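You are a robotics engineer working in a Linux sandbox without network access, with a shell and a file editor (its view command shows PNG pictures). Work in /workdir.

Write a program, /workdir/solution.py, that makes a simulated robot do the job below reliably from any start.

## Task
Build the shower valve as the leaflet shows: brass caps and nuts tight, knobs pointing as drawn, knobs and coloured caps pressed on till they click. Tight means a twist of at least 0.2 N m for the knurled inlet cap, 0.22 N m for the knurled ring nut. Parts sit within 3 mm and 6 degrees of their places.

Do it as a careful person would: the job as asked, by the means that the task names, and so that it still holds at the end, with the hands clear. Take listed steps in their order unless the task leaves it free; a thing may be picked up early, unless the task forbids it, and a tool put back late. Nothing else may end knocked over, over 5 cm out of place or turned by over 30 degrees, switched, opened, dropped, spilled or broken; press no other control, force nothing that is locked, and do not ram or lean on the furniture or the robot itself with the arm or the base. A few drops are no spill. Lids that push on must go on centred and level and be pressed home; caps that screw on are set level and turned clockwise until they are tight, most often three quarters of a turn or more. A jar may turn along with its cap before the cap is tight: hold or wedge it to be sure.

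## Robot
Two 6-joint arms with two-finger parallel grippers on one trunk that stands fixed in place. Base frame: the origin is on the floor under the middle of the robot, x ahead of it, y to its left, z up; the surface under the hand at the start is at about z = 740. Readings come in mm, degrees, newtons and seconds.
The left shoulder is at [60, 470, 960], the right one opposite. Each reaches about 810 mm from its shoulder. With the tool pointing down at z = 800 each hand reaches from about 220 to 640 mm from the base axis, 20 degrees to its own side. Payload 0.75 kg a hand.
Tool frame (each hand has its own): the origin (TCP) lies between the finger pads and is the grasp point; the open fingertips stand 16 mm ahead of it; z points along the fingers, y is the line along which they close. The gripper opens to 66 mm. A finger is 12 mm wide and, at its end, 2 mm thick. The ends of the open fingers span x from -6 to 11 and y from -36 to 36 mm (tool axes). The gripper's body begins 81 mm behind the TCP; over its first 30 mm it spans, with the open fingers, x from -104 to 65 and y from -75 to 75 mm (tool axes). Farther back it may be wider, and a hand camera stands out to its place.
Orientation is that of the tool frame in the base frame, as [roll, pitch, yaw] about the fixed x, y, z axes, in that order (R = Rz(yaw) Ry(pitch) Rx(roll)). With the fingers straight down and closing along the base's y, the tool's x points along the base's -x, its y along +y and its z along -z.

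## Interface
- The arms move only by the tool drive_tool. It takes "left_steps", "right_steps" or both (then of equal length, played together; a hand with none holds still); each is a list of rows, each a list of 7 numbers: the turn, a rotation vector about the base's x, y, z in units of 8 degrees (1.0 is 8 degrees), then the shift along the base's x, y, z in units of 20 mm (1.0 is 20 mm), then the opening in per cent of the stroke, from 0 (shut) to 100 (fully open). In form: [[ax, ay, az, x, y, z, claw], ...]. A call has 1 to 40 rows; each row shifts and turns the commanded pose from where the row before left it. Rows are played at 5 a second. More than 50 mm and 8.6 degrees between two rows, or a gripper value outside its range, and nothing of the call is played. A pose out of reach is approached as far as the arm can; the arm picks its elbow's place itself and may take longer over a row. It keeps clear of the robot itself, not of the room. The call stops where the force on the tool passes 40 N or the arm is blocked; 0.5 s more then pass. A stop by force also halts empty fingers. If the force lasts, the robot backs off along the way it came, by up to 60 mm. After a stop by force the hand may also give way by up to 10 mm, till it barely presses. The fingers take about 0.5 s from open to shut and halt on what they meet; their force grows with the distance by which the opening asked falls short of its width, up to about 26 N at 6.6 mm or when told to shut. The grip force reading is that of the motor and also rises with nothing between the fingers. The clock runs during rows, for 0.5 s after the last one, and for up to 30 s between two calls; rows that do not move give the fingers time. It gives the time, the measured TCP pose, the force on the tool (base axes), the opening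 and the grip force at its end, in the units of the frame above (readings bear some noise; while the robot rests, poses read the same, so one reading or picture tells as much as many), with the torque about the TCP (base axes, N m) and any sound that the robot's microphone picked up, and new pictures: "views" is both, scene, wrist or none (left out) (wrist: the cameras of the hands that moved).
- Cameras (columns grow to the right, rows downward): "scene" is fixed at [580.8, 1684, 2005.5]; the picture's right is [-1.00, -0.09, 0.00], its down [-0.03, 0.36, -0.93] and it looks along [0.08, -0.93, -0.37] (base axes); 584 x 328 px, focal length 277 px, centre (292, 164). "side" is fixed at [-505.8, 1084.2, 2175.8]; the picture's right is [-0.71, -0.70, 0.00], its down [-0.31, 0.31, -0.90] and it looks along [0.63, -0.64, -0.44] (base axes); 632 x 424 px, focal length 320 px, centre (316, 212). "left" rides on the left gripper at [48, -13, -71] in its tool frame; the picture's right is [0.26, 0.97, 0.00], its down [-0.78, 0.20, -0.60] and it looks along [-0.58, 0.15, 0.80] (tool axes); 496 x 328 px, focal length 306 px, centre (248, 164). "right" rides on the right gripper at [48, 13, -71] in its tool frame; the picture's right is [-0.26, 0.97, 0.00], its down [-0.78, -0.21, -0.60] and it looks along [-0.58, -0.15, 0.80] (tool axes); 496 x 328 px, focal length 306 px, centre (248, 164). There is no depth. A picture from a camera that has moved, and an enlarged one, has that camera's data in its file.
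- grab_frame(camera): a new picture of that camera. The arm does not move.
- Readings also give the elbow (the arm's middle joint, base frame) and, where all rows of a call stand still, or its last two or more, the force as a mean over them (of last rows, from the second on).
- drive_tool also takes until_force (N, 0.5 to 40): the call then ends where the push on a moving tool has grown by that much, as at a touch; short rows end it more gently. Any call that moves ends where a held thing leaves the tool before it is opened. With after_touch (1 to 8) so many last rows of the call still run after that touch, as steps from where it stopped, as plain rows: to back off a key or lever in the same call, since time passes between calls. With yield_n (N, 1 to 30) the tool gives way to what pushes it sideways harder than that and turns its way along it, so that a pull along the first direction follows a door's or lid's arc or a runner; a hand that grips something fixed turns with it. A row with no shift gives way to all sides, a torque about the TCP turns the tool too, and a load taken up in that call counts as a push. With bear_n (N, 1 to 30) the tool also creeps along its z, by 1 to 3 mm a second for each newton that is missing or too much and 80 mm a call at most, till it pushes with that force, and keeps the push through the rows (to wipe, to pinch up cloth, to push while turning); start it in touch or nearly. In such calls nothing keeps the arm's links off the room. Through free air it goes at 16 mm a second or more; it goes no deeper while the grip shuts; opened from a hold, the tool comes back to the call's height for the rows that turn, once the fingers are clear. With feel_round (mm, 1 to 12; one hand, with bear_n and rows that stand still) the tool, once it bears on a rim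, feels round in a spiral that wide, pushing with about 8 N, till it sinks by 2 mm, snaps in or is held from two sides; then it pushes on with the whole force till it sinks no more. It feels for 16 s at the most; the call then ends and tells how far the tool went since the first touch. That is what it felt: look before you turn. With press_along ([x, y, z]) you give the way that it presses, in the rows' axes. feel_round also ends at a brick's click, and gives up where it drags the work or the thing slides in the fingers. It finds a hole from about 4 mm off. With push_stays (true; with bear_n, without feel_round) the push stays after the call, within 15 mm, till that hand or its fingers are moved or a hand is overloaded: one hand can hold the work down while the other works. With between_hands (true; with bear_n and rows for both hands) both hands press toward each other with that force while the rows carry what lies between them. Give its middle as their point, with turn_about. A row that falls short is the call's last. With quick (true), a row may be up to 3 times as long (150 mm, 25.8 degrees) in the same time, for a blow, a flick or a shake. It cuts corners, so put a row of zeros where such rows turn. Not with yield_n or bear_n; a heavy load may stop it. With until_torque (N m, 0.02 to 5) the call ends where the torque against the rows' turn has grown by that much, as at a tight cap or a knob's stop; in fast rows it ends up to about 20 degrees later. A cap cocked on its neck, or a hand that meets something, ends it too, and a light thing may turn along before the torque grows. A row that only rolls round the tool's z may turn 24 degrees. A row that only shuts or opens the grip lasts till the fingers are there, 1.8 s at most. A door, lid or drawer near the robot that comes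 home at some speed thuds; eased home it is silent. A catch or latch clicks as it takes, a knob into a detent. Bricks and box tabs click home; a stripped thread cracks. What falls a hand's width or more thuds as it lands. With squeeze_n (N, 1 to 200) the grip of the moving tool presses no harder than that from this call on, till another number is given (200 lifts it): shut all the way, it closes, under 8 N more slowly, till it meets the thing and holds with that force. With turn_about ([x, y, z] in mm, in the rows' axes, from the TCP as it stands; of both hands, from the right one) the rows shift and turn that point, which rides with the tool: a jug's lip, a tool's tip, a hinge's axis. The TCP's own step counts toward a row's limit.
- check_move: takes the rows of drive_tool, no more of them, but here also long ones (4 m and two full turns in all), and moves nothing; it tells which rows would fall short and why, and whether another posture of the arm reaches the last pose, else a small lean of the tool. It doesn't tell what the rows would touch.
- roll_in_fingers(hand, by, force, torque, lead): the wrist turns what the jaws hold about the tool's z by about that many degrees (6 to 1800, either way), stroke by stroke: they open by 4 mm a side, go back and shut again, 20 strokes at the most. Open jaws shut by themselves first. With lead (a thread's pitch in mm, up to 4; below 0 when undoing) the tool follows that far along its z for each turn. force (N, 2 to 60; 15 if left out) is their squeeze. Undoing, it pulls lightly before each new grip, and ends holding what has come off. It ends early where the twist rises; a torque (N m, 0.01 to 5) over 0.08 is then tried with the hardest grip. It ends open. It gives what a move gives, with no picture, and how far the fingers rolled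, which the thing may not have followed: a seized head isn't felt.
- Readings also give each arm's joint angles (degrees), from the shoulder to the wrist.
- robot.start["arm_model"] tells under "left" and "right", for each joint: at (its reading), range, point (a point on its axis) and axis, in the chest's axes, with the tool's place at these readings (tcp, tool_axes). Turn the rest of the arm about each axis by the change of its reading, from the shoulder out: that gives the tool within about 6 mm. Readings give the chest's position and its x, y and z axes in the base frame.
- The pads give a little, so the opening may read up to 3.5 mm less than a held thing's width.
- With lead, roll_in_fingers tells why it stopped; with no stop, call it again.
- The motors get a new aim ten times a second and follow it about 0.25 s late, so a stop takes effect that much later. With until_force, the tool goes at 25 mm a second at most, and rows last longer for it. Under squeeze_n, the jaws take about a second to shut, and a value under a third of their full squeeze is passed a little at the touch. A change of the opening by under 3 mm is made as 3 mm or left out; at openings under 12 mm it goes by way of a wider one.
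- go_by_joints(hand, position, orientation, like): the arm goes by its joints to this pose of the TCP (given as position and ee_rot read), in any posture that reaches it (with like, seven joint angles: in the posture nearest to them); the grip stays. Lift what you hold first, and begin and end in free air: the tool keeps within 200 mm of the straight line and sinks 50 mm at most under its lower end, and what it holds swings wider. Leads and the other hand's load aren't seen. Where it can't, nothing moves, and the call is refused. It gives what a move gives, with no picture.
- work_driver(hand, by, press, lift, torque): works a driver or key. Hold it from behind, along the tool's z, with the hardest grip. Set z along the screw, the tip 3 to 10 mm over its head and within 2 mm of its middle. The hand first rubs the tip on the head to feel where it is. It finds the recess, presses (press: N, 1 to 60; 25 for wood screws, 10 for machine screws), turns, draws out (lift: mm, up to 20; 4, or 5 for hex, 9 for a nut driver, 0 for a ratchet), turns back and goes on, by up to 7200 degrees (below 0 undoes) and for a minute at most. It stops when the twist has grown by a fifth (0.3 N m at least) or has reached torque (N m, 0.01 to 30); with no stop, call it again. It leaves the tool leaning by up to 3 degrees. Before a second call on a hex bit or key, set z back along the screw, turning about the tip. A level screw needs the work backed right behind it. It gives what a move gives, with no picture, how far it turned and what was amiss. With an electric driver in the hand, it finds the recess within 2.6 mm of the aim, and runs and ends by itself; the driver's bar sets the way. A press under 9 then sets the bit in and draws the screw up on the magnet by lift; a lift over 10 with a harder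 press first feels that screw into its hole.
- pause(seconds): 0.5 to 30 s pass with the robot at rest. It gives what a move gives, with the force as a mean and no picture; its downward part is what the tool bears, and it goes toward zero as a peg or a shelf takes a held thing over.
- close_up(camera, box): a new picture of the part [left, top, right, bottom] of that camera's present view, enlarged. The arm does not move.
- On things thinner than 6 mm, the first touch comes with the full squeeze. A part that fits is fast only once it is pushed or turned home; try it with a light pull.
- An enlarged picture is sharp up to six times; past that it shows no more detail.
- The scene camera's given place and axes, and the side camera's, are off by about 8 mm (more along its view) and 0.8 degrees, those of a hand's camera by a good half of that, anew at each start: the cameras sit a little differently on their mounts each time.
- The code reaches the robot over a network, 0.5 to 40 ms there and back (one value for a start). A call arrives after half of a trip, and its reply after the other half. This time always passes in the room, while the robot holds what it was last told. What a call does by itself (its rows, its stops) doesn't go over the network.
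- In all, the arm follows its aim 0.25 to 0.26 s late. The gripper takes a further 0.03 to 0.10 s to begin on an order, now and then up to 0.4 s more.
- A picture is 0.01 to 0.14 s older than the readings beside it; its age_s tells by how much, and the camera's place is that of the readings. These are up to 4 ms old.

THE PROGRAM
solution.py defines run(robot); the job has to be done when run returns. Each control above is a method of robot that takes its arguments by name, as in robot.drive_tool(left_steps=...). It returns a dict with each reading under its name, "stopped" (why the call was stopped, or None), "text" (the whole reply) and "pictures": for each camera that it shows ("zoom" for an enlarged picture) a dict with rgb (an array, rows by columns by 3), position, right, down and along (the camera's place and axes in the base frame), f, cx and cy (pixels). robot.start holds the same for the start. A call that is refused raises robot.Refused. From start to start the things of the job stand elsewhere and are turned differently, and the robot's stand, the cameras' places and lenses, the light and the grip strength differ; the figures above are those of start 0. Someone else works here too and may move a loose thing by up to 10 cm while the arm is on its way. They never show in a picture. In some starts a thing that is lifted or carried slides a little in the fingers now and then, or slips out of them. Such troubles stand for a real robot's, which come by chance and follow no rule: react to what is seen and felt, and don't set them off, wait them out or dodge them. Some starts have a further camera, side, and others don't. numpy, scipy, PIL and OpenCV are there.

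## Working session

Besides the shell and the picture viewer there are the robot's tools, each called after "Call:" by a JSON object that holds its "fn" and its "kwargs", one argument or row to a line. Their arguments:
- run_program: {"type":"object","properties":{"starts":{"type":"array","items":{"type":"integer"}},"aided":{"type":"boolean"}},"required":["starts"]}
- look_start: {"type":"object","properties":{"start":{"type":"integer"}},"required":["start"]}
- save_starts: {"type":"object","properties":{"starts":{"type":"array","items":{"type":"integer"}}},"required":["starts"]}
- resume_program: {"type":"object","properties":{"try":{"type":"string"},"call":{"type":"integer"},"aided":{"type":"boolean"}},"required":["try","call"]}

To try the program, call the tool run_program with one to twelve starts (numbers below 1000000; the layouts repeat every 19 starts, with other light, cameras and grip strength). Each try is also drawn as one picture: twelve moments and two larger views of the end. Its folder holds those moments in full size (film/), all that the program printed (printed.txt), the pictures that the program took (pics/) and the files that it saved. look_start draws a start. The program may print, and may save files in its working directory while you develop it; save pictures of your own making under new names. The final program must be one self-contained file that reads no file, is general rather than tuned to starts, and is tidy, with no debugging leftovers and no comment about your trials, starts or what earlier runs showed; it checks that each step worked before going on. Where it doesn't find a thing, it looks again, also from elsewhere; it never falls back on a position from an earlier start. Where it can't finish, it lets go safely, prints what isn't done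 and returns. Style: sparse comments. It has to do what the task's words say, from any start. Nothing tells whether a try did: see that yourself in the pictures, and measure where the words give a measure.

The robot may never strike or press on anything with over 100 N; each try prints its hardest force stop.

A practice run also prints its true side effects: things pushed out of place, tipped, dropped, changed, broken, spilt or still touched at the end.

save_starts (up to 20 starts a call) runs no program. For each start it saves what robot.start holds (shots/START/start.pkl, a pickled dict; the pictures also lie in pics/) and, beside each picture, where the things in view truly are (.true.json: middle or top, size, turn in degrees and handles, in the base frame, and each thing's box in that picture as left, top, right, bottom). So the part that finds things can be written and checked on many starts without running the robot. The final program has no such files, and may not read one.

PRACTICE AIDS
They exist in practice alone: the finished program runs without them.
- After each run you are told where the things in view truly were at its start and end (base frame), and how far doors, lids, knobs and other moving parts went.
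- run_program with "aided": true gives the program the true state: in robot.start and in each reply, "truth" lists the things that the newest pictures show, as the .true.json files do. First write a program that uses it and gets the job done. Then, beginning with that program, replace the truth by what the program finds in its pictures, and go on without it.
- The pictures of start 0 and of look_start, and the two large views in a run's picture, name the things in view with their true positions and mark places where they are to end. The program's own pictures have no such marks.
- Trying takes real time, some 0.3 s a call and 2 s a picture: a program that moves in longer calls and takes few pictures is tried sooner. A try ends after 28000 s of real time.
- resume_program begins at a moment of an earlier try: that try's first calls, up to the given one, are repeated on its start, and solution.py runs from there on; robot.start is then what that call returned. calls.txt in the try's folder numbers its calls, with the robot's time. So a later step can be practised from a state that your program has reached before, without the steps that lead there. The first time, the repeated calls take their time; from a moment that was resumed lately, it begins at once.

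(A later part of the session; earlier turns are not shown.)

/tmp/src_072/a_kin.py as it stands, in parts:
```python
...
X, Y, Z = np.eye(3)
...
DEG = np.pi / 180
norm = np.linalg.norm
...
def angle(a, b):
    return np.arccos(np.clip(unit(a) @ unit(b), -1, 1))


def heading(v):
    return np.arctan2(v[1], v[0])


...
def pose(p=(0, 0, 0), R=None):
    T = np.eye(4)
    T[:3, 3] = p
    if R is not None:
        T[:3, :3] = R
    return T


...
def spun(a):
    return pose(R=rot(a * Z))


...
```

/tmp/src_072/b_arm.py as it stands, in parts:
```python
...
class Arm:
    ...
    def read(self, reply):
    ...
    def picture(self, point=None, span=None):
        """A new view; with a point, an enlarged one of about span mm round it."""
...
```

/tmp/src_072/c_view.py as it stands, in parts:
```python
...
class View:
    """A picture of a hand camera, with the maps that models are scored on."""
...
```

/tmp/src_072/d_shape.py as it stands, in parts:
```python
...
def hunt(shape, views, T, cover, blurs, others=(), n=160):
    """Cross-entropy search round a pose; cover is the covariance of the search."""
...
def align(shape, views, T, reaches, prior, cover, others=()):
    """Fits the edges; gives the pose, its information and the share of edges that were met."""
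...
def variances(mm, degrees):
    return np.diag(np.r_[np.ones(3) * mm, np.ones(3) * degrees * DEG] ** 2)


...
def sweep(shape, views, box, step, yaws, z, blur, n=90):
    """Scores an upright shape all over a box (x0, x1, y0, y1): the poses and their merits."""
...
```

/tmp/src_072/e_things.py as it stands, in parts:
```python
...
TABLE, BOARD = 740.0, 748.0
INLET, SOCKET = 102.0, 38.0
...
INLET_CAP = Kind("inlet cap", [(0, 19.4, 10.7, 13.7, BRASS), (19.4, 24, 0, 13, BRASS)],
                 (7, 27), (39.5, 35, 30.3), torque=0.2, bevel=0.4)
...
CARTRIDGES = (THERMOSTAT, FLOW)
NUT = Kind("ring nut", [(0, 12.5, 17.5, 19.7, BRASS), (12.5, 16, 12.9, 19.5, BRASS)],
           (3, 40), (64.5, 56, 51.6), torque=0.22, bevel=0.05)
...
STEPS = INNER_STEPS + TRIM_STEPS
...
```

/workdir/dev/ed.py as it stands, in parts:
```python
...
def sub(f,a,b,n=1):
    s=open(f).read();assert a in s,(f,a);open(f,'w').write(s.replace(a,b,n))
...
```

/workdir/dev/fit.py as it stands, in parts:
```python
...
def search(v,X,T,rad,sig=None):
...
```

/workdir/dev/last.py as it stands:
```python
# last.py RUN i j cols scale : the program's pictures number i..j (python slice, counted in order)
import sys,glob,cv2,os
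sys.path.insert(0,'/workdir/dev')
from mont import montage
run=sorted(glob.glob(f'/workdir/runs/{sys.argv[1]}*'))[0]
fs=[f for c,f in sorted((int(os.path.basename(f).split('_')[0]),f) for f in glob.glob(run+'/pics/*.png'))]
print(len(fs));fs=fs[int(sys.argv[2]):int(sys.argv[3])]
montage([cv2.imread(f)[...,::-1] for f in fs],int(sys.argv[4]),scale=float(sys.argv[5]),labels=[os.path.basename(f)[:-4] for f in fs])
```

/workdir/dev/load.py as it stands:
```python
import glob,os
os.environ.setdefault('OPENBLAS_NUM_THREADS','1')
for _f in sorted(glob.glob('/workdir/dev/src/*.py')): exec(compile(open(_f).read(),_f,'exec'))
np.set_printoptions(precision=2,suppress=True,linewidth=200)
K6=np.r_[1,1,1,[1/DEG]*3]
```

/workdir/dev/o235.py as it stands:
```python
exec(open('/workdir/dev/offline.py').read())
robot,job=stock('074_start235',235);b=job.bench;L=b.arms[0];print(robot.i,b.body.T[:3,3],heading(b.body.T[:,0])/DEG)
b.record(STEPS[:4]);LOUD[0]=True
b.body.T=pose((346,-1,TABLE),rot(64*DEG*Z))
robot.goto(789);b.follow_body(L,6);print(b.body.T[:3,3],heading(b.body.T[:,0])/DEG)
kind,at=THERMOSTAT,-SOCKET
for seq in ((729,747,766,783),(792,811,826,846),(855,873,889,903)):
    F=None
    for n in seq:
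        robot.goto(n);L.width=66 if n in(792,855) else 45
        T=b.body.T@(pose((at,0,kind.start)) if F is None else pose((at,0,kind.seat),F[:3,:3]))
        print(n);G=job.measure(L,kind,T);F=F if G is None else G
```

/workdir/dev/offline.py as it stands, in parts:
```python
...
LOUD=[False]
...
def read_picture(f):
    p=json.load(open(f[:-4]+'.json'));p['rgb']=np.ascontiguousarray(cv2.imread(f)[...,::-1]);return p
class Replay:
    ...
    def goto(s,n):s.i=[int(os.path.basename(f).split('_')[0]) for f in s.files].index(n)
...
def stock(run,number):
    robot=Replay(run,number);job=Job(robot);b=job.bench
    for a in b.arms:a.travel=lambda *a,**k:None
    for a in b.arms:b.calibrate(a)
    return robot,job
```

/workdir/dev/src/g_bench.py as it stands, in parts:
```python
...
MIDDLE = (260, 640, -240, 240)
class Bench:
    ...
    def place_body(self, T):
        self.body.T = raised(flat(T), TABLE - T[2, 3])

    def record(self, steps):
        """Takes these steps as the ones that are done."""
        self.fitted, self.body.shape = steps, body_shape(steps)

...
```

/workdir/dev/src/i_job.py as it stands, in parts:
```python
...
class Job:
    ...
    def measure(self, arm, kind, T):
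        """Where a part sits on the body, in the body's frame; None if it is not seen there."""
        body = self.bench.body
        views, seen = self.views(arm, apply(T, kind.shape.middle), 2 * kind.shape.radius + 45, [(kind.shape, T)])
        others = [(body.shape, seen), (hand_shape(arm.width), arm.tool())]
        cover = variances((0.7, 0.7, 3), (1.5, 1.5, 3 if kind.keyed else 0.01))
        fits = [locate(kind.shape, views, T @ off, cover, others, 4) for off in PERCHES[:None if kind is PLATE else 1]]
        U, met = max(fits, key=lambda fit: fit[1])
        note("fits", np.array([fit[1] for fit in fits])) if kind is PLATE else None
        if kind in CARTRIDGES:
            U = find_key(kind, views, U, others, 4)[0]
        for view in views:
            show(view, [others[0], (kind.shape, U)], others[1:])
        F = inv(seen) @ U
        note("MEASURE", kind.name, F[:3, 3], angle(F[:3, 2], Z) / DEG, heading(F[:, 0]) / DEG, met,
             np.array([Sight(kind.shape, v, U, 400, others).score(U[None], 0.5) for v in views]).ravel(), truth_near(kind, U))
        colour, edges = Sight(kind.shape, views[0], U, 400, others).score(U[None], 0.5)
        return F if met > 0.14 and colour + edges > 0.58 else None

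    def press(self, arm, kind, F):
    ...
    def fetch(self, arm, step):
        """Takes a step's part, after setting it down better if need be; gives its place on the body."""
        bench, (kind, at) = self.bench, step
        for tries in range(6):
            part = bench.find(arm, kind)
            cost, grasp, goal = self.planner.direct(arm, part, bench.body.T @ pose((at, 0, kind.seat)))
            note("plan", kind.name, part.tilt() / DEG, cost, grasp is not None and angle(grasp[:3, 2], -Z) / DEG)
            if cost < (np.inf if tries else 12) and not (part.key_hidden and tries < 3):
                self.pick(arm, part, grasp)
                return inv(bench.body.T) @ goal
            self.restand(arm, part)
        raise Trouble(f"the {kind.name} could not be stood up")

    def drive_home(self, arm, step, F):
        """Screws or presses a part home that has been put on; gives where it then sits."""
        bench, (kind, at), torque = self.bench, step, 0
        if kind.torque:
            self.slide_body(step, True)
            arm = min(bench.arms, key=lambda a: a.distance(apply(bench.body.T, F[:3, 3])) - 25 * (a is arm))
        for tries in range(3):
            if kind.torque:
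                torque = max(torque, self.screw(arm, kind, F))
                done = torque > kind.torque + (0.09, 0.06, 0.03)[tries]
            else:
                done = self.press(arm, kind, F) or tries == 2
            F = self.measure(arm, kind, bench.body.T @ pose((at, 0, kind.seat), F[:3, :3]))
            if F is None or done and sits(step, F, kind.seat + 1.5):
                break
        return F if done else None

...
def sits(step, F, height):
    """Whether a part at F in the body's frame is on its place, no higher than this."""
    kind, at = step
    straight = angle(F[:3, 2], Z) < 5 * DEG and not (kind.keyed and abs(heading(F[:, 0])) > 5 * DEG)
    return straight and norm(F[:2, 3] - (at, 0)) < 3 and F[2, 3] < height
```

```bash
cd /workdir/dev; cat > o237.py <<'E'
exec(open('/workdir/dev/offline.py').read())
robot,job=stock('074_start237',237);b=job.bench;L=b.arms[0];print(robot.i,b.body.T[:3,3],heading(b.body.T[:,0])/DEG)
b.record(STEPS[:3]);LOUD[0]=True
v=View(read_picture('/workdir/runs/074_start237/pics/421_left.png'),L)
robot.goto(421);L.width=66;v=L.picture()
poses,scores=sweep(b.body.shape,[v],MIDDLE,10,np.arange(0,360,8)*DEG,TABLE,8)
rough=poses[scores.argmax()];cover=variances((15,15,8),(2.5,2.5,5))
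fits=[hunt(b.body.shape,[v],rough@spun(a),cover,np.geomspace(10,1,15),n=300)[0] for a in (0,np.pi)]
fits=[align(b.body.shape,[v],T,(2,1.5,1),T,cover) for T in fits]
T=max(fits,key=lambda f:f[2])[0];b.place_body(T);print(b.body.T[:3,3],heading(b.body.T[:,0])/DEG,[f[2] for f in fits])
kind,at=INLET_CAP,INLET
for n in (424,440,456,473,487,503,520,536,562,728):
    robot.goto(n);L.width=66 if n<540 else 36
    print(n);job.measure(L,kind,b.body.T@pose((at,0,kind.start if n<700 else kind.seat)))
E
OPENBLAS_NUM_THREADS=1 timeout 500 python o237.py 2>&1 | grep -v body | tail -50; OPENBLAS_NUM_THREADS=1 python last.py 074_start237 81 93 4 0.65
```

```text
32 [394.61  91.7  740.  ] -57.133291602689454
[281.48  91.43 740.  ] -64.51529689320115 [np.float64(0.44360588943005863), np.float64(0.18066262333349917)]
424
    MEASURE inlet cap [100.11  -0.64  13.61] 1.93 -0.06 0.16 [0.45 0.64 0.81 0.24] 
440
    MEASURE inlet cap [100.25  -0.46  12.55] 2.36 0.08 0.15 [0.5  0.69 0.81 0.21] 
456
    MEASURE inlet cap [101.98   0.55   7.59] 1.75 0.2 0.17 [0.74 0.57 0.7  0.29] 
473
    MEASURE inlet cap [100.1   -0.69  14.88] 2.96 -0.03 0.15 [0.45 0.61 0.8  0.19] 
487
    MEASURE inlet cap [100.19  -0.53  14.22] 2.73 0.13 0.14 [0.47 0.63 0.8  0.2 ] 
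503
    MEASURE inlet cap [100.32  -0.34  13.37] 2.78 0.16 0.15 [0.52 0.64 0.83 0.23] 
520
    MEASURE inlet cap [100.64  -0.53  13.36] 3.15 0.11 0.18 [0.46 0.64 0.82 0.26] 
536
    MEASURE inlet cap [100.13  -0.37  14.67] 2.8 0.18 0.12 [0.46 0.61 0.81 0.16] 
562
    MEASURE inlet cap [102.05  -0.34  34.73] 0.25 0.03 0.29 [0.7  0.8  0.89 0.57] 
728
    MEASURE inlet cap [102.28  -0.5   30.5 ] 0.33 0.31 0.31 [0.25 0.71 0.87 0.55] 
245
```

View /tmp/m.png

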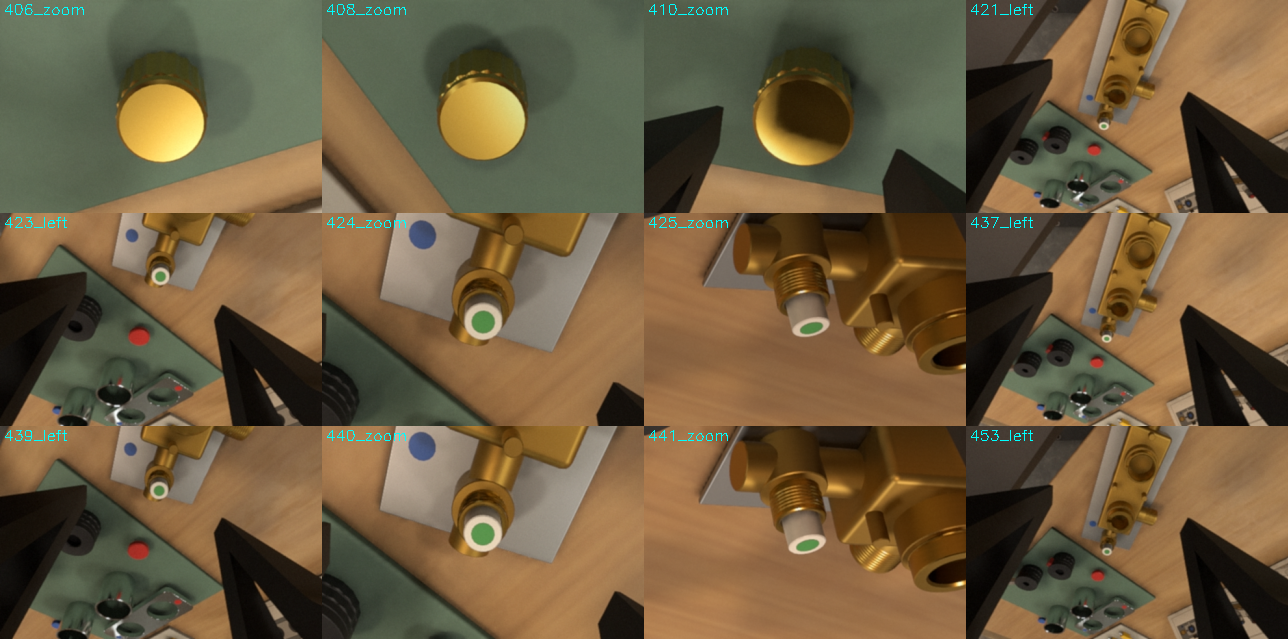

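```bash
cd /workdir/dev; cat > /tmp/zs.py <<'E'
exec(open('/workdir/dev/load.py').read())
import re,collections
kinds={k.name:k for k,_ in STEPS};Zs=collections.defaultdict(list);Y=collections.defaultdict(list)
for f in sorted(glob.glob('/workdir/runs/*/log.txt')):
    if int(os.path.basename(os.path.dirname(f))[:3])<28:continue
    for l in open(f):
        m=re.search(r'MEASURE (.*?) \[\s*(\S+)\s+(\S+)\s+(\S+?)\s*\] (\S+) (\S+) (\S+)',l)
        if m and m[1] in kinds:
            k=kinds[m[1]];z=float(m[4]);met=float(m[7])
            if met>0.14:
                Zs[k.name].append((z-k.seat,met,f.split('/')[-2]))
                if k.keyed and z<k.start+3:Y[k.name].append(abs(float(m[6])))
for n,v in Zs.items():
    v.sort();print(n,len(v),[(round(a,1),b,c) for a,b,c in v[:5]], np.sort(Y[n])[-5:] if Y[n] else '')
E
OPENBLAS_NUM_THREADS=1 python /tmp/zs.py
```

```text
check valve 67 [(-0.4, 0.4, '033_start105'), (-0.4, 0.42, '033_start107'), (-0.3, 0.41, '036_start121'), (-0.3, 0.38, '036_start117'), (-0.2, 0.42, '036_start124')] 
inlet cap 69 [(-1.0, 0.36, '036_start120'), (-0.6, 0.33, '036_start124'), (-0.6, 0.31, '033_start109'), (-0.5, 0.33, '036_start121'), (-0.2, 0.31, '036_start112')] 
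thermostat cartridge 35 [(-0.0, 0.46, '033_start103'), (-0.0, 0.46, '033_start109'), (0.0, 0.42, '036_start120'), (0.0, 0.46, '036_start124'), (0.0, 0.5, '033_start105')] [2.52 2.53 2.87 2.99 3.08]
flow cartridge 30 [(-0.2, 0.42, '033_start106'), (-0.1, 0.45, '033_start110'), (-0.1, 0.46, '033_start109'), (-0.0, 0.39, '033_start103'), (-0.0, 0.4, '036_start124')] [1.54 2.11 2.28 2.35 2.48]
ring nut 60 [(-1.0, 0.28, '033_start103'), (-0.8, 0.32, '036_start111'), (-0.6, 0.21, '036_start119'), (-0.6, 0.2, '036_start119'), (-0.5, 0.25, '036_start111')] 
stop ring 15 [(-0.2, 0.29, '036_start124'), (-0.1, 0.29, '036_start111'), (-0.1, 0.33, '033_start106'), (-0.1, 0.32, '033_start108'), (-0.1, 0.28, '033_start103')] 
sleeve 30 [(-0.5, 0.46, '033_start104'), (-0.4, 0.33, '033_start103'), (-0.3, 0.39, '036_start111'), (-0.2, 0.35, '036_start113'), (-0.1, 0.32, '036_start121')] 
cover plate 31 [(-0.9, 0.49, '036_start113'), (-0.8, 0.49, '036_start120'), (-0.7, 0.23, '062_start205'), (-0.7, 0.43, '033_start103'), (-0.7, 0.53, '033_start107')] [0.4  0.42 0.5  0.63 0.66]
temperature knob 30 [(-0.8, 0.27, '033_start109'), (-0.5, 0.28, '036_start113'), (-0.4, 0.29, '033_start107'), (-0.4, 0.29, '033_start104'), (-0.4, 0.33, '036_start112')] [1.95 2.28 2.73 2.82 3.82]
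lever knob 31 [(-0.2, 0.42, '036_start113'), (-0.1, 0.34, '036_start121'), (-0.0, 0.34, '033_start107'), (0.1, 0.31, '033_start109'), (0.1, 0.35, '033_start103')] [1.53 1.55 1.59 1.93 2.01]
red cap 30 [(-0.3, 0.41, '033_start103'), (-0.2, 0.46, '033_start106'), (-0.2, 0.46, '033_start104'), (-0.2, 0.45, '036_start121'), (-0.2, 0.4, '036_start111')] 
blue cap 30 [(-0.6, 0.49, '033_start107'), (-0.3, 0.49, '033_start108'), (-0.3, 0.42, '036_start112'), (-0.3, 0.61, '036_start113'), (-0.2, 0.44, '036_start120')] 
```

Call:
{"fn": "save_starts", "kwargs": {
  "starts": [224]
}}

```text
shots/224: start.pkl, pics/000_scene.true.json, pics/000_right.true.json, pics/000_left.true.json, pics/000_side.true.json
```

```bash
cd /workdir/dev; cat > o224.py <<'E'
exec(open('/workdir/dev/offline.py').read())
robot,job=stock('072_start224',224);b=job.bench;L=b.arms[0];print(robot.i,b.body.T[:3,3],heading(b.body.T[:,0])/DEG)
b.record(STEPS[:7]);LOUD[0]=True
robot.goto(955);L.width=66;v=L.picture()
poses,scores=sweep(b.body.shape,[v],MIDDLE,10,np.arange(0,360,8)*DEG,TABLE,8)
rough=poses[scores.argmax()];cover=variances((15,15,8),(2.5,2.5,5))
fits=[hunt(b.body.shape,[v],rough@spun(a),cover,np.geomspace(10,1,15),n=300)[0] for a in (0,np.pi)]
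fits=[align(b.body.shape,[v],T,(2,1.5,1),T,cover) for T in fits]
T=max(fits,key=lambda f:f[2])[0];b.place_body(T);print(b.body.T[:3,3],heading(b.body.T[:,0])/DEG,[f[2] for f in fits])
kind,at=NUT,SOCKET
for n in (959,1070,1185,1199,1314,1327):
    robot.goto(n);L.width=66
    print(n);job.measure(L,kind,b.body.T@pose((at,0,kind.start)))
E
OPENBLAS_NUM_THREADS=1 timeout 500 python o224.py 2>&1 | grep -v " body" | tail -50
```

```text
32 [495.63 -26.97 740.  ] -109.306781911688
[375.19  49.92 740.  ] -172.84194474475387 [np.float64(0.48641448349486716), np.float64(0.37745107076743123)]
959
    MEASURE ring nut [38.05  0.11 56.  ] 0.35 0.05 0.05 [-0.05  0.34 -0.52 -0.04] 
1070
    MEASURE ring nut [38.04 -0.17 55.59] 0.16 -0.01 0.06 [-0.05  0.32 -0.5  -0.06] 
1185
    MEASURE ring nut [37.78  0.62 55.78] 0.58 -0.03 0.06 [-0.08  0.41 -0.51 -0.05] 
1199
    MEASURE ring nut [37.06 -1.51 55.63] 0.37 0.18 0.06 [ 0.04  0.36 -0.54 -0.04] 
1314
    MEASURE ring nut [38.17  1.35 37.7 ] 1.04 -0.19 0.24 [0.85 0.67 0.92 0.53] 
1327
    MEASURE ring nut [38.13 -0.47 55.77] 0.59 0.03 0.06 [-0.03  0.31 -0.54 -0.05] 
```

```bash
cd /workdir/dev; cat > /tmp/e.py <<'E'
exec(open('/workdir/dev/ed.py').read())
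sub('i_job.py','''        return F if met > 0.14 and colour + edges > 0.58 else None
''','''        # A fit that has sunk below the part's seat shows only the body's own brass.
        return F if met > 0.14 and colour + edges > 0.58 and F[2, 3] > kind.seat - 3 else None
''')
sub('i_job.py','''bench.body.T @ pose((at, 0, kind.seat), F[:3, :3]))''','''bench.body.T @ pose((at, 0, kind.seat)))''')
sub('i_job.py','''    straight = angle(F[:3, 2], Z) < 5 * DEG and not (kind.keyed and abs(heading(F[:, 0])) > 5 * DEG)
    return straight and norm(F[:2, 3] - (at, 0)) < 3 and F[2, 3] < height
''','''    # A cartridge gets down this far only with its key in the slot.
    slotted = kind in CARTRIDGES and F[2, 3] < kind.start + 1.5
    turned = kind.keyed and not slotted and abs(heading(F[:, 0])) > 5 * DEG
    return not turned and angle(F[:3, 2], Z) < 5 * DEG and norm(F[:2, 3] - (at, 0)) < 3 and F[2, 3] < height
''')
E
python /tmp/e.py; diff -r src /tmp/src_072; python - <<'E'
import glob,os
for run in ('074_start233',):
    fs=sorted((int(os.path.basename(f).split('_')[0]),os.path.basename(f)) for f in glob.glob(f'/workdir/runs/{run}/pics/*.png'))
    print(run,' '.join(f'{i}:{f[:-4]}' for i,(c,f) in enumerate(fs) if 85<i<150))
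E
```

```text
diff -r src/i_job.py /tmp/src_072/i_job.py
293,294c293
<         # A fit that has sunk below the part's seat shows only the body's own brass.
<         return F if met > 0.14 and colour + edges > 0.58 and F[2, 3] > kind.seat - 3 else None
---
>         return F if met > 0.14 and colour + edges > 0.58 else None
406c405
<             F = self.measure(arm, kind, bench.body.T @ pose((at, 0, kind.seat)))
---
>             F = self.measure(arm, kind, bench.body.T @ pose((at, 0, kind.seat), F[:3, :3]))
504,507c503,504
<     # A cartridge gets down this far only with its key in the slot.
<     slotted = kind in CARTRIDGES and F[2, 3] < kind.start + 1.5
<     turned = kind.keyed and not slotted and abs(heading(F[:, 0])) > 5 * DEG
<     return not turned and angle(F[:3, 2], Z) < 5 * DEG and norm(F[:2, 3] - (at, 0)) < 3 and F[2, 3] < height
---
>     straight = angle(F[:3, 2], Z) < 5 * DEG and not (kind.keyed and abs(heading(F[:, 0])) > 5 * DEG)
>     return straight and norm(F[:2, 3] - (at, 0)) < 3 and F[2, 3] < height
074_start233 86:574_left 87:576_left 88:578_left 89:581_zoom 90:583_zoom 91:585_zoom 92:595_zoom 93:602_zoom 94:604_zoom 95:607_zoom 96:614_zoom 97:622_zoom 98:624_zoom 99:626_zoom 100:636_zoom 101:638_zoom 102:639_zoom 103:648_zoom 104:649_zoom 105:826_zoom 106:827_zoom 107:829_zoom 108:831_zoom 109:833_zoom 110:836_zoom 111:847_zoom 112:849_zoom 113:850_zoom 114:861_zoom 115:862_zoom 116:875_zoom 117:876_zoom 118:878_zoom 119:881_zoom 120:883_zoom 121:885_zoom 122:901_left 123:903_zoom 124:905_zoom 125:907_zoom 126:909_zoom 127:924_left 128:926_zoom 129:928_zoom 130:930_zoom 131:932_zoom 132:942_zoom 133:944_zoom 134:945_zoom 135:956_zoom 136:957_zoom 137:973_zoom 138:974_zoom 139:976_zoom 140:978_zoom 141:980_zoom 142:987_zoom 143:989_zoom 144:990_zoom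 145:1022_zoom 146:1023_zoom 147:1031_zoom 148:1032_zoom 149:1086_zoom
```

```bash
cd /workdir/dev; OPENBLAS_NUM_THREADS=1 python last.py 074_start233 117 135 5 0.55; awk '$1>=836 && $1<=893' ../runs/074_start233/calls.txt | awk '{printf "%s %s %.1f; ", $1, substr($4,1,1), $2-p; p=$2}'
```

```text
238
836 d 1039.7; 837 d 1.3; 838 d 0.7; 839 d 0.8; 840 d 0.7; 841 d 0.7; 842 d 0.9; 843 d 1.0; 844 d 1.9; 845 d 0.7; 846 d 0.7; 847 d 2.5; 848 d 2.5; 849 g 0.0; 850 d 3.2; 851 c 0.0; 852 d 4.0; 853 c 0.0; 854 d 3.9; 855 c 0.0; 856 d 8.6; 857 c 0.0; 858 d 2.2; 859 d 0.7; 860 d 0.8; 861 d 0.8; 862 d 0.7; 863 d 0.7; 864 d 0.7; 865 d 0.9; 866 d 1.9; 867 d 0.7; 868 d 0.9; 869 d 2.5; 870 d 2.6; 871 g 0.0; 872 d 3.2; 873 c 0.0; 874 d 3.9; 875 c 0.0; 876 d 3.9; 877 c 0.1; 878 d 10.2; 879 c 0.0; 880 d 2.3; 881 d 1.3; 882 d 0.7; 883 d 0.7; 884 d 0.7; 885 d 0.8; 886 d 0.9; 887 d 1.5; 888 d 3.2; 889 c 0.0; 890 d 1.5; 891 c 0.0; 892 c 0.1; 893 d 1.4; 
```

View /tmp/m.png

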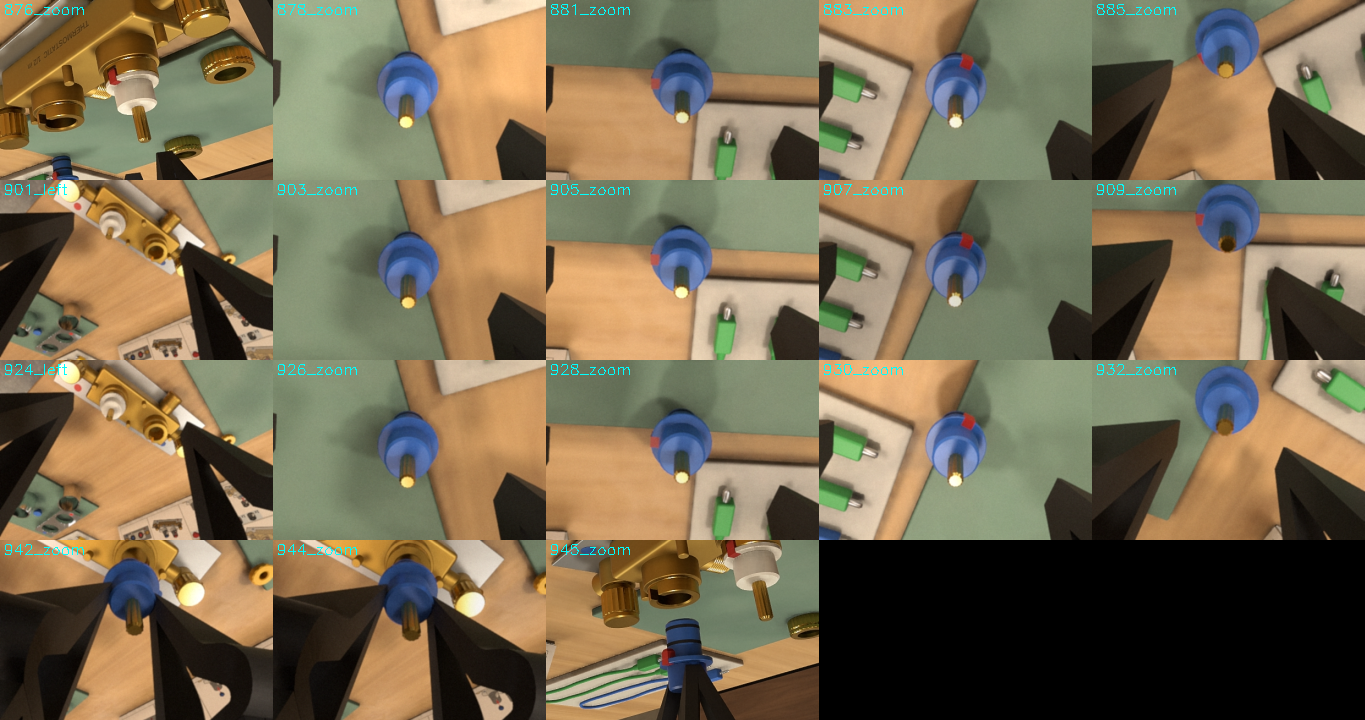

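```bash
cd /workdir/dev; export OPENBLAS_NUM_THREADS=1
sed -i 's/print(n);G=job.measure(L,kind,T);F=F if G is None else G/G=job.measure(L,kind,b.body.T@pose((at,0,kind.start if F is None else kind.seat)));F=G;print(n,sits((kind,at),G,kind.seat+1.8))/; s/LOUD\[0\]=True/LOUD[0]=False/' o235.py
sed -i 's/print(n);job.measure(\(.*\))$/G=job.measure(\1);print(n,None if G is None else G[:3,3])/; s/LOUD\[0\]=True/LOUD[0]=False/' o237.py
(timeout 500 python o235.py 2>&1 | tr '\n' ';') & (timeout 500 python o237.py > /tmp/o237.txt 2>&1); wait; echo; tr '\n' ';' < /tmp/o237.txt; echo
python build.py; cp ../solution.py /tmp/tidy_075.py; rm -rf /tmp/src_075; cp -r src /tmp/src_075; diff /tmp/tidy_072.py /tmp/tidy_075.py | wc -l; python -c "import ast;ast.parse(open('/workdir/solution.py').read())"
```

```text
32 [436.19 -57.01 740.  ] -36.231899330931846;[348.43  -2.39 740.  ] 64.13744336077899;729 True;747 True;766 True;783 True;792 True;811 True;826 True;846 True;855 True;873 True;889 True;903 True;
32 [394.61  91.7  740.  ] -57.133291602689454;[281.48  91.43 740.  ] -64.51529689320115 [np.float64(0.44360588943005863), np.float64(0.18066262333349917)];424 None;440 None;456 None;473 None;487 None;503 None;520 None;536 None;562 [102.05  -0.34  34.73];728 [102.28  -0.5   30.5 ];
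2283 lines; unused [] undefined set() long 0
17
```

Call:
{"fn": "run_program", "kwargs": {
  "starts": [238,239,240,241,242,243,244,245]
}}

```text
start 238: the program ran to its end; ended at 1694 s after 1274 calls; force stops 0; side effects: none; picture: runs/077_start238/film.png
truly, at the start (base frame, mm): shower valve body middle [422.0, 48.0, 770.0], turned -168.0 degrees; chrome sleeve middle [288.0, -192.0, 770.0], turned 106.0 degrees; chrome sleeve middle [365.0, -247.0, 770.0], turned -79.0 degrees; thermostat cartridge middle [506.0, 375.0, 780.0], turned -48.0 degrees; flow cartridge middle [487.0, 511.0, 754.0], turned 55.0 degrees; stop ring middle [402.0, 390.0, 753.0], turned 87.0 degrees; cover plate middle [470.0, -285.0, 760.0], turned -90.0 degrees; knurled inlet cap middle [220.0, 308.0, 754.0], turned -173.0 degrees; knurled inlet cap middle [503.0, 218.0, 760.0], turned -172.0 degrees; knurled ring nut middle [359.0, 285.0, 756.0], turned 98.0 degrees; knurled ring nut middle [376.0, 213.0, 756.0], turned -59.0 degrees; temperature knob middle [352.0, -424.0, 761.0], turned -22.0 degrees; lever knob middle [291.0, -285.0, 764.0], turned -90.0 degrees; index cap middle [465.0, -153.0, 747.0], turned -172.0 degrees; index cap middle [382.0, -322.0, 755.0], turned -126.0 degrees; valve parts board middle [380.0, 325.0, 744.0], turned -90.0 degrees
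truly, at the end (base frame, mm): shower valve body middle [334.0, -94.0, 770.0], turned -179.0 degrees; chrome sleeve middle [296.0, -91.0, 797.0], turned 124.0 degrees; chrome sleeve middle [372.0, -90.0, 797.0], turned -67.0 degrees; thermostat cartridge middle [372.0, -89.0, 807.0], turned -180.0 degrees; flow cartridge middle [296.0, -91.0, 807.0], turned -179.0 degrees; stop ring middle [371.0, -88.0, 823.0], turned 20.0 degrees; cover plate middle [333.0, -92.0, 792.0], turned -179.0 degrees; knurled inlet cap middle [232.0, -92.0, 782.0], turned -38.0 degrees; knurled inlet cap middle [436.0, -88.0, 782.0], turned 124.0 degrees; temperature knob middle [372.0, -86.0, 837.0], turned -180.0 degrees; lever knob middle [295.0, -80.0, 837.0], turned -178.0 degrees; index cap middle [372.0, -89.0, 853.0], turned -37.0 degrees; index cap middle [296.0, -91.0, 853.0], turned -88.0 degrees; valve parts board middle [380.0, 325.0, 744.0], turned -90.0 degrees; valve trim board middle [380.0, -286.0, 748.0], turned -90.0 degrees; blue plug middle [572.0, 483.0, 754.0], turned -90.0 degrees
Trying again: the stop ring is no longer where it was
The shower valve is built.

start 239: the program ran to its end; ended at 1950 s after 1457 calls; force stops 0; side effects: none; picture: runs/077_start239/film.png
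truly, at the start (base frame, mm): shower valve body middle [536.0, -55.0, 770.0], turned 84.0 degrees; check valve insert middle [553.0, 195.0, 760.0], turned 163.0 degrees; chrome sleeve middle [520.0, -522.0, 768.0], turned -169.0 degrees; check valve insert middle [348.0, 211.0, 760.0], turned 42.0 degrees; chrome sleeve middle [558.0, -264.0, 770.0], turned 115.0 degrees; thermostat cartridge middle [464.0, 397.0, 757.0], turned -1.0 degrees; flow cartridge middle [593.0, 329.0, 780.0], turned -29.0 degrees; stop ring middle [392.0, 209.0, 753.0], turned -147.0 degrees; cover plate middle [570.0, -385.0, 760.0], turned -90.0 degrees; knurled inlet cap middle [382.0, 74.0, 754.0], turned 179.0 degrees; knurled inlet cap middle [384.0, 144.0, 760.0], turned -140.0 degrees; knurled ring nut middle [518.0, 295.0, 756.0], turned -131.0 degrees; knurled ring nut middle [503.0, 137.0, 756.0], turned 102.0 degrees; temperature knob middle [412.0, -293.0, 764.0], turned -68.0 degrees; lever knob middle [391.0, -385.0, 764.0], turned -90.0 degrees; valve parts board middle [480.0, 225.0, 744.0], turned -90.0 degrees
truly, at the end (base frame, mm): shower valve body middle [337.0, -32.0, 769.0], turned 43.0 degrees; check valve insert middle [266.0, -105.0, 775.0], turned -142.0 degrees; chrome sleeve middle [367.0, -10.0, 797.0], turned -80.0 degrees; check valve insert middle [414.0, 34.0, 778.0], turned -36.0 degrees; chrome sleeve middle [311.0, -62.0, 796.0], turned 158.0 degrees; thermostat cartridge middle [311.0, -62.0, 806.0], turned 42.0 degrees; flow cartridge middle [367.0, -10.0, 807.0], turned 43.0 degrees; stop ring middle [310.0, -61.0, 821.0], turned -174.0 degrees; cover plate middle [338.0, -37.0, 791.0], turned 43.0 degrees; knurled inlet cap middle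 [414.0, 34.0, 783.0], turned -96.0 degrees; knurled inlet cap middle [265.0, -105.0, 779.0], turned -85.0 degrees; knurled ring nut middle [312.0, -62.0, 798.0], turned -171.0 degrees; knurled ring nut middle [367.0, -10.0, 799.0], turned 66.0 degrees; temperature knob middle [312.0, -63.0, 835.0], turned 44.0 degrees; lever knob middle [374.0, -17.0, 837.0], turned 43.0 degrees; index cap middle [310.0, -62.0, 851.0], turned 158.0 degrees
The shower valve is built.

start 240: the program ran to its end; ended at 1567 s after 1167 calls; force stops 0; side effects: none; picture: runs/077_start240/film.png
truly, at the start (base frame, mm): shower valve body middle [371.0, -149.0, 770.0], turned -179.0 degrees; check valve insert middle [473.0, 146.0, 760.0], turned 99.0 degrees; chrome sleeve middle [267.0, -311.0, 770.0], turned -82.0 degrees; check valve insert middle [375.0, 213.0, 760.0], turned 78.0 degrees; chrome sleeve middle [267.0, -504.0, 770.0], turned -49.0 degrees; thermostat cartridge middle [500.0, 310.0, 780.0], turned 53.0 degrees; flow cartridge middle [247.0, 135.0, 780.0], turned -70.0 degrees; stop ring middle [470.0, 226.0, 753.0], turned -80.0 degrees; cover plate middle [463.0, -398.0, 760.0], turned -85.0 degrees; knurled inlet cap middle [324.0, 349.0, 760.0], turned 52.0 degrees; knurled inlet cap middle [510.0, 256.0, 760.0], turned 180.0 degrees; knurled ring nut middle [392.0, 317.0, 756.0], turned 78.0 degrees; knurled ring nut middle [322.0, 132.0, 756.0], turned 99.0 degrees; temperature knob middle [293.0, -387.0, 764.0], turned -6.0 degrees; lever knob middle [398.0, -484.0, 764.0], turned 13.0 degrees; index cap middle [369.0, -297.0, 755.0], turned -40.0 degrees
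truly, at the end (base frame, mm): shower valve body middle [318.0, -117.0, 770.0], turned -162.0 degrees; chrome sleeve middle [352.0, -102.0, 797.0], turned -74.0 degrees; chrome sleeve middle [279.0, -126.0, 797.0], turned 13.0 degrees; thermostat cartridge middle [352.0, -102.0, 807.0], turned -162.0 degrees; flow cartridge middle [280.0, -125.0, 807.0], turned -163.0 degrees; stop ring middle [352.0, -101.0, 823.0], turned -118.0 degrees; cover plate middle [315.0, -114.0, 792.0], turned -163.0 degrees; knurled inlet cap middle [413.0, -82.0, 782.0], turned 0.0 degrees; knurled inlet cap middle [219.0, -144.0, 782.0], turned 160.0 degrees; knurled ring nut middle [352.0, -102.0, 800.0], turned 21.0 degrees; knurled ring nut middle [280.0, -125.0, 800.0], turned 75.0 degrees; temperature knob middle [352.0, -100.0, 837.0], turned -163.0 degrees; lever knob middle [277.0, -114.0, 837.0], turned -162.0 degrees; index cap middle [352.0, -102.0, 853.0], turned -15.0 degrees; index cap middle [280.0, -125.0, 853.0], turned -58.0 degrees; valve trim board middle [373.0, -405.0, 748.0], turned -85.0 degrees
The shower valve is built.

start 241: the program ran to its end; ended at 1776 s after 1384 calls; force stops 1, the hardest at 40 N; side effects: none; picture: runs/077_start241/film.png
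truly, at the start (base frame, mm): shower valve body middle [365.0, 123.0, 770.0], turned 158.0 degrees; check valve insert middle [368.0, 498.0, 760.0], turned -171.0 degrees; chrome sleeve middle [381.0, -129.0, 770.0], turned 97.0 degrees; chrome sleeve middle [259.0, -372.0, 769.0], turned -32.0 degrees; thermostat cartridge middle [464.0, 555.0, 758.0], turned 55.0 degrees; flow cartridge middle [429.0, 299.0, 780.0], turned 27.0 degrees; stop ring middle [409.0, 421.0, 753.0], turned 154.0 degrees; cover plate middle [464.0, -240.0, 760.0], turned -87.0 degrees; knurled inlet cap middle [514.0, 318.0, 760.0], turned 129.0 degrees; knurled inlet cap middle [288.0, 283.0, 760.0], turned 137.0 degrees; knurled ring nut middle [442.0, 510.0, 753.0], turned 91.0 degrees; knurled ring nut middle [295.0, 403.0, 756.0], turned -102.0 degrees; temperature knob middle [300.0, -126.0, 764.0], turned -139.0 degrees; lever knob middle [286.0, -251.0, 764.0], turned -87.0 degrees; valve parts board middle [380.0, 375.0, 744.0], turned -90.0 degrees; green plug middle [574.0, 407.0, 754.0], turned -90.0 degrees
truly, at the end (base frame, mm): shower valve body middle [342.0, -40.0, 770.0], turned 175.0 degrees; chrome sleeve middle [380.0, -39.0, 797.0], turned 95.0 degrees; chrome sleeve middle [304.0, -32.0, 797.0], turned 59.0 degrees; thermostat cartridge middle [380.0, -38.0, 807.0], turned 176.0 degrees; flow cartridge middle [304.0, -32.0, 807.0], turned 177.0 degrees; stop ring middle [379.0, -38.0, 823.0], turned 103.0 degrees; cover plate middle [342.0, -36.0, 792.0], turned 175.0 degrees; knurled inlet cap middle [444.0, -44.0, 782.0], turned 24.0 degrees; knurled inlet cap middle [240.0, -26.0, 782.0], turned 93.0 degrees; knurled ring nut middle [304.0, -32.0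, 800.0], turned -73.0 degrees; knurled ring nut middle [380.0, -39.0, 800.0], turned -163.0 degrees; temperature knob middle [380.0, -36.0, 837.0], turned 174.0 degrees; lever knob middle [305.0, -22.0, 837.0], turned 175.0 degrees; index cap middle [380.0, -38.0, 853.0], turned 132.0 degrees; index cap middle [304.0, -32.0, 853.0], turned 167.0 degrees; valve parts board middle [380.0, 375.0, 744.0], turned -90.0 degrees
Trying again: the sleeve is not home
Trying again: the sleeve is not home
The shower valve is built.

start 242: the program ran to its end; ended at 1536 s after 1106 calls; force stops 1, the hardest at 40 N; side effects: none; picture: runs/077_start242/film.png
truly, at the start (base frame, mm): shower valve body middle [439.0, 117.0, 770.0], turned 129.0 degrees; check valve insert middle [535.0, 358.0, 760.0], turned 144.0 degrees; chrome sleeve middle [392.0, -116.0, 770.0], turned 60.0 degrees; check valve insert middle [478.0, 357.0, 760.0], turned 149.0 degrees; chrome sleeve middle [430.0, -185.0, 770.0], turned -90.0 degrees; thermostat cartridge middle [398.0, 387.0, 780.0], turned 14.0 degrees; flow cartridge middle [447.0, 245.0, 758.0], turned -51.0 degrees; stop ring middle [459.0, 484.0, 753.0], turned -124.0 degrees; cover plate middle [520.0, -185.0, 760.0], turned -90.0 degrees; knurled inlet cap middle [385.0, 290.0, 756.0], turned -19.0 degrees; knurled inlet cap middle [542.0, 287.0, 756.0], turned 86.0 degrees; knurled ring nut middle [339.0, 549.0, 756.0], turned -43.0 degrees; knurled ring nut middle [337.0, 444.0, 756.0], turned 77.0 degrees; temperature knob middle [444.0, -321.0, 761.0], turned 95.0 degrees; lever knob middle [341.0, -185.0, 764.0], turned -90.0 degrees; index cap middle [337.0, -289.0, 755.0], turned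 6.0 degrees
truly, at the end (base frame, mm): shower valve body middle [391.0, 13.0, 770.0], turned 1.0 degrees; chrome sleeve middle [353.0, 8.0, 797.0], turned 62.0 degrees; chrome sleeve middle [429.0, 8.0, 797.0], turned -62.0 degrees; thermostat cartridge middle [353.0, 8.0, 807.0], turned -2.0 degrees; flow cartridge middle [429.0, 10.0, 807.0], turned 1.0 degrees; stop ring middle [354.0, 8.0, 823.0], turned 79.0 degrees; cover plate middle [391.0, 7.0, 792.0], turned 1.0 degrees; knurled inlet cap middle [493.0, 10.0, 782.0], turned -120.0 degrees; knurled inlet cap middle [289.0, 7.0, 782.0], turned -112.0 degrees; knurled ring nut middle [353.0, 8.0, 800.0], turned 143.0 degrees; knurled ring nut middle [429.0, 9.0, 800.0], turned -91.0 degrees; temperature knob middle [353.0, 6.0, 837.0], turned 0.0 degrees; lever knob middle [429.0, -1.0, 837.0], turned 1.0 degrees; index cap middle [353.0, 8.0, 853.0], turned 119.0 degrees; index cap middle [429.0, 10.0, 853.0], turned -15.0 degrees; valve parts board middle [430.0, 425.0, 744.0], turned -90.0 degrees
The shower valve is built.

start 243: the program ran to its end; ended at 1602 s after 1153 calls; force stops 0; side effects: none; picture: runs/077_start243/film.png
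truly, at the start (base frame, mm): shower valve body middle [497.0, -20.0, 770.0], turned -108.0 degrees; check valve insert middle [429.0, 349.0, 760.0], turned -68.0 degrees; chrome sleeve middle [461.0, -222.0, 768.0], turned 163.0 degrees; chrome sleeve middle [441.0, -415.0, 770.0], turned -141.0 degrees; thermostat cartridge middle [320.0, 166.0, 780.0], turned 46.0 degrees; flow cartridge middle [522.0, 191.0, 780.0], turned -31.0 degrees; stop ring middle [553.0, 263.0, 753.0], turned 133.0 degrees; cover plate middle [522.0, -358.0, 760.0], turned -90.0 degrees; knurled inlet cap middle [384.0, 187.0, 760.0], turned 83.0 degrees; knurled ring nut middle [419.0, 403.0, 753.0], turned -139.0 degrees; knurled ring nut middle [442.0, 249.0, 756.0], turned 120.0 degrees; temperature knob middle [393.0, -226.0, 763.0], turned -12.0 degrees; lever knob middle [343.0, -357.0, 764.0], turned -90.0 degrees; index cap middle [408.0, -326.0, 755.0], turned 78.0 degrees; valve parts board middle [423.0, 267.0, 744.0], turned -87.0 degrees; green plug middle [624.0, 307.0, 754.0], turned -90.0 degrees
truly, at the end (base frame, mm): shower valve body middle [380.0, -139.0, 770.0], turned -171.0 degrees; check valve insert middle [480.0, -118.0, 778.0], turned -167.0 degrees; chrome sleeve middle [341.0, -141.0, 797.0], turned 127.0 degrees; check valve insert middle [278.0, -151.0, 778.0], turned 174.0 degrees; chrome sleeve middle [416.0, -129.0, 797.0], turned -112.0 degrees; thermostat cartridge middle [417.0, -129.0, 807.0], turned -170.0 degrees; flow cartridge middle [341.0, -141.0, 807.0], turned -173.0 degrees; cover plate middle [378.0, -135.0, 792.0], turned -171.0 degrees; knurled inlet cap middle [279.0, -151.0, 782.0], turned 24.0 degrees; knurled inlet cap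 middle [480.0, -118.0, 782.0], turned -59.0 degrees; knurled ring nut middle [342.0, -141.0, 800.0], turned 59.0 degrees; knurled ring nut middle [417.0, -128.0, 800.0], turned 75.0 degrees; temperature knob middle [417.0, -126.0, 837.0], turned -170.0 degrees; lever knob middle [340.0, -130.0, 837.0], turned -171.0 degrees; index cap middle [417.0, -129.0, 853.0], turned 96.0 degrees; index cap middle [341.0, -141.0, 853.0], turned 33.0 degrees
The shower valve is built.

start 244: the program ran to its end; ended at 1858 s after 1375 calls; force stops 0; side effects: none; picture: runs/077_start244/film.png
truly, at the start (base frame, mm): shower valve body middle [410.0, -30.0, 770.0], turned -26.0 degrees; check valve insert middle [539.0, 194.0, 747.0], turned -68.0 degrees; chrome sleeve middle [355.0, -262.0, 770.0], turned -86.0 degrees; check valve insert middle [376.0, 309.0, 760.0], turned 16.0 degrees; chrome sleeve middle [360.0, -342.0, 770.0], turned -86.0 degrees; thermostat cartridge middle [315.0, 350.0, 780.0], turned -111.0 degrees; flow cartridge middle [436.0, 355.0, 780.0], turned 115.0 degrees; stop ring middle [523.0, 338.0, 749.0], turned -6.0 degrees; cover plate middle [450.0, -335.0, 760.0], turned -86.0 degrees; knurled inlet cap middle [247.0, 359.0, 760.0], turned 84.0 degrees; knurled inlet cap middle [476.0, 154.0, 760.0], turned 80.0 degrees; knurled ring nut middle [360.0, 169.0, 756.0], turned 94.0 degrees; knurled ring nut middle [279.0, 274.0, 756.0], turned -159.0 degrees; temperature knob middle [371.0, -401.0, 764.0], turned -92.0 degrees; lever knob middle [277.0, -376.0, 764.0], turned 104.0 degrees; index cap middle [291.0, -460.0, 755.0], turned 131.0 degrees
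truly, at the end (base frame, mm): shower valve body middle [328.0, -63.0, 770.0], turned -21.0 degrees; chrome sleeve middle [362.0, -82.0, 797.0], turned -63.0 degrees; chrome sleeve middle [291.0, -55.0, 797.0], turned -78.0 degrees; thermostat cartridge middle [291.0, -54.0, 807.0], turned -21.0 degrees; flow cartridge middle [362.0, -81.0, 807.0], turned -21.0 degrees; stop ring middle [291.0, -54.0, 823.0], turned -84.0 degrees; cover plate middle [325.0, -68.0, 792.0], turned -21.0 degrees; knurled inlet cap middle [422.0, -104.0, 782.0], turned 22.0 degrees; knurled inlet cap middle [231.0, -32.0, 782.0], turned 1.0 degrees; knurled ring nut middle [362.0, -81.0, 800.0], turned -150.0 degrees; knurled ring nut middle [291.0, -54.0, 800.0], turned 157.0 degrees; temperature knob middle [290.0, -56.0, 837.0], turned -21.0 degrees; lever knob middle [359.0, -91.0, 837.0], turned -21.0 degrees; index cap middle [291.0, -54.0, 853.0], turned -178.0 degrees; index cap middle [362.0, -81.0, 853.0], turned -18.0 degrees; valve trim board middle [360.0, -342.0, 748.0], turned -86.0 degrees
Trying again: the flow cartridge is no longer where it was
Trying again: a part slipped out of the fingers
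Trying again: no way was found to grasp the ring nut
Trying again: a part slipped out of the fingers
The shower valve is built.

start 245: the program ran to its end; ended at 1662 s after 1287 calls; force stops 1, the hardest at 40 N; side effects: none; picture: runs/077_start245/film.png
truly, at the start (base frame, mm): shower valve body middle [412.0, 101.0, 770.0], turned 168.0 degrees; check valve insert middle [508.0, 401.0, 760.0], turned -117.0 degrees; chrome sleeve middle [432.0, -64.0, 770.0], turned 20.0 degrees; chrome sleeve middle [427.0, -147.0, 770.0], turned -145.0 degrees; thermostat cartridge middle [430.0, 409.0, 780.0], turned 73.0 degrees; flow cartridge middle [291.0, 526.0, 780.0], turned -112.0 degrees; stop ring middle [503.0, 362.0, 753.0], turned -29.0 degrees; cover plate middle [518.0, -181.0, 760.0], turned -92.0 degrees; knurled inlet cap middle [368.0, 315.0, 756.0], turned 22.0 degrees; knurled inlet cap middle [301.0, 474.0, 760.0], turned -138.0 degrees; knurled ring nut middle [454.0, 547.0, 756.0], turned -113.0 degrees; knurled ring nut middle [450.0, 354.0, 756.0], turned -84.0 degrees; temperature knob middle [339.0, -55.0, 764.0], turned -41.0 degrees; lever knob middle [410.0, -229.0, 764.0], turned 36.0 degrees; index cap middle [338.0, -312.0, 749.0], turned 156.0 degrees; valve parts board middle [406.0, 451.0, 744.0], turned -90.0 degrees
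truly, at the end (base frame, mm): shower valve body middle [371.0, 9.0, 770.0], turned -178.0 degrees; chrome sleeve middle [409.0, 15.0, 797.0], turned 48.0 degrees; chrome sleeve middle [333.0, 11.0, 797.0], turned -108.0 degrees; thermostat cartridge middle [409.0, 15.0, 807.0], turned -179.0 degrees; flow cartridge middle [333.0, 12.0, 807.0], turned -179.0 degrees; cover plate middle [371.0, 13.0, 792.0], turned -176.0 degrees; knurled inlet cap middle [269.0, 10.0, 782.0], turned -22.0 degrees; knurled inlet cap middle [473.0, 17.0, 782.0], turned 158.0 degrees; knurled ring nut middle [409.0, 15.0, 800.0], turned 159.0 degrees; knurled ring nut middle [333.0, 12.0, 800.0], turned -149.0 degrees; temperature knob middle [409.0, 17.0, 837.0], turned 180.0 degrees; lever knob middle [333.0, 22.0, 837.0], turned 179.0 degrees; index cap middle [409.0, 15.0, 853.0], turned -75.0 degrees; index cap middle [333.0, 12.0, 853.0], turned -45.0 degrees; valve parts board middle [406.0, 451.0, 744.0], turned -90.0 degrees; valve trim board middle [428.0, -179.0, 748.0], turned -92.0 degrees
The shower valve is built.
```

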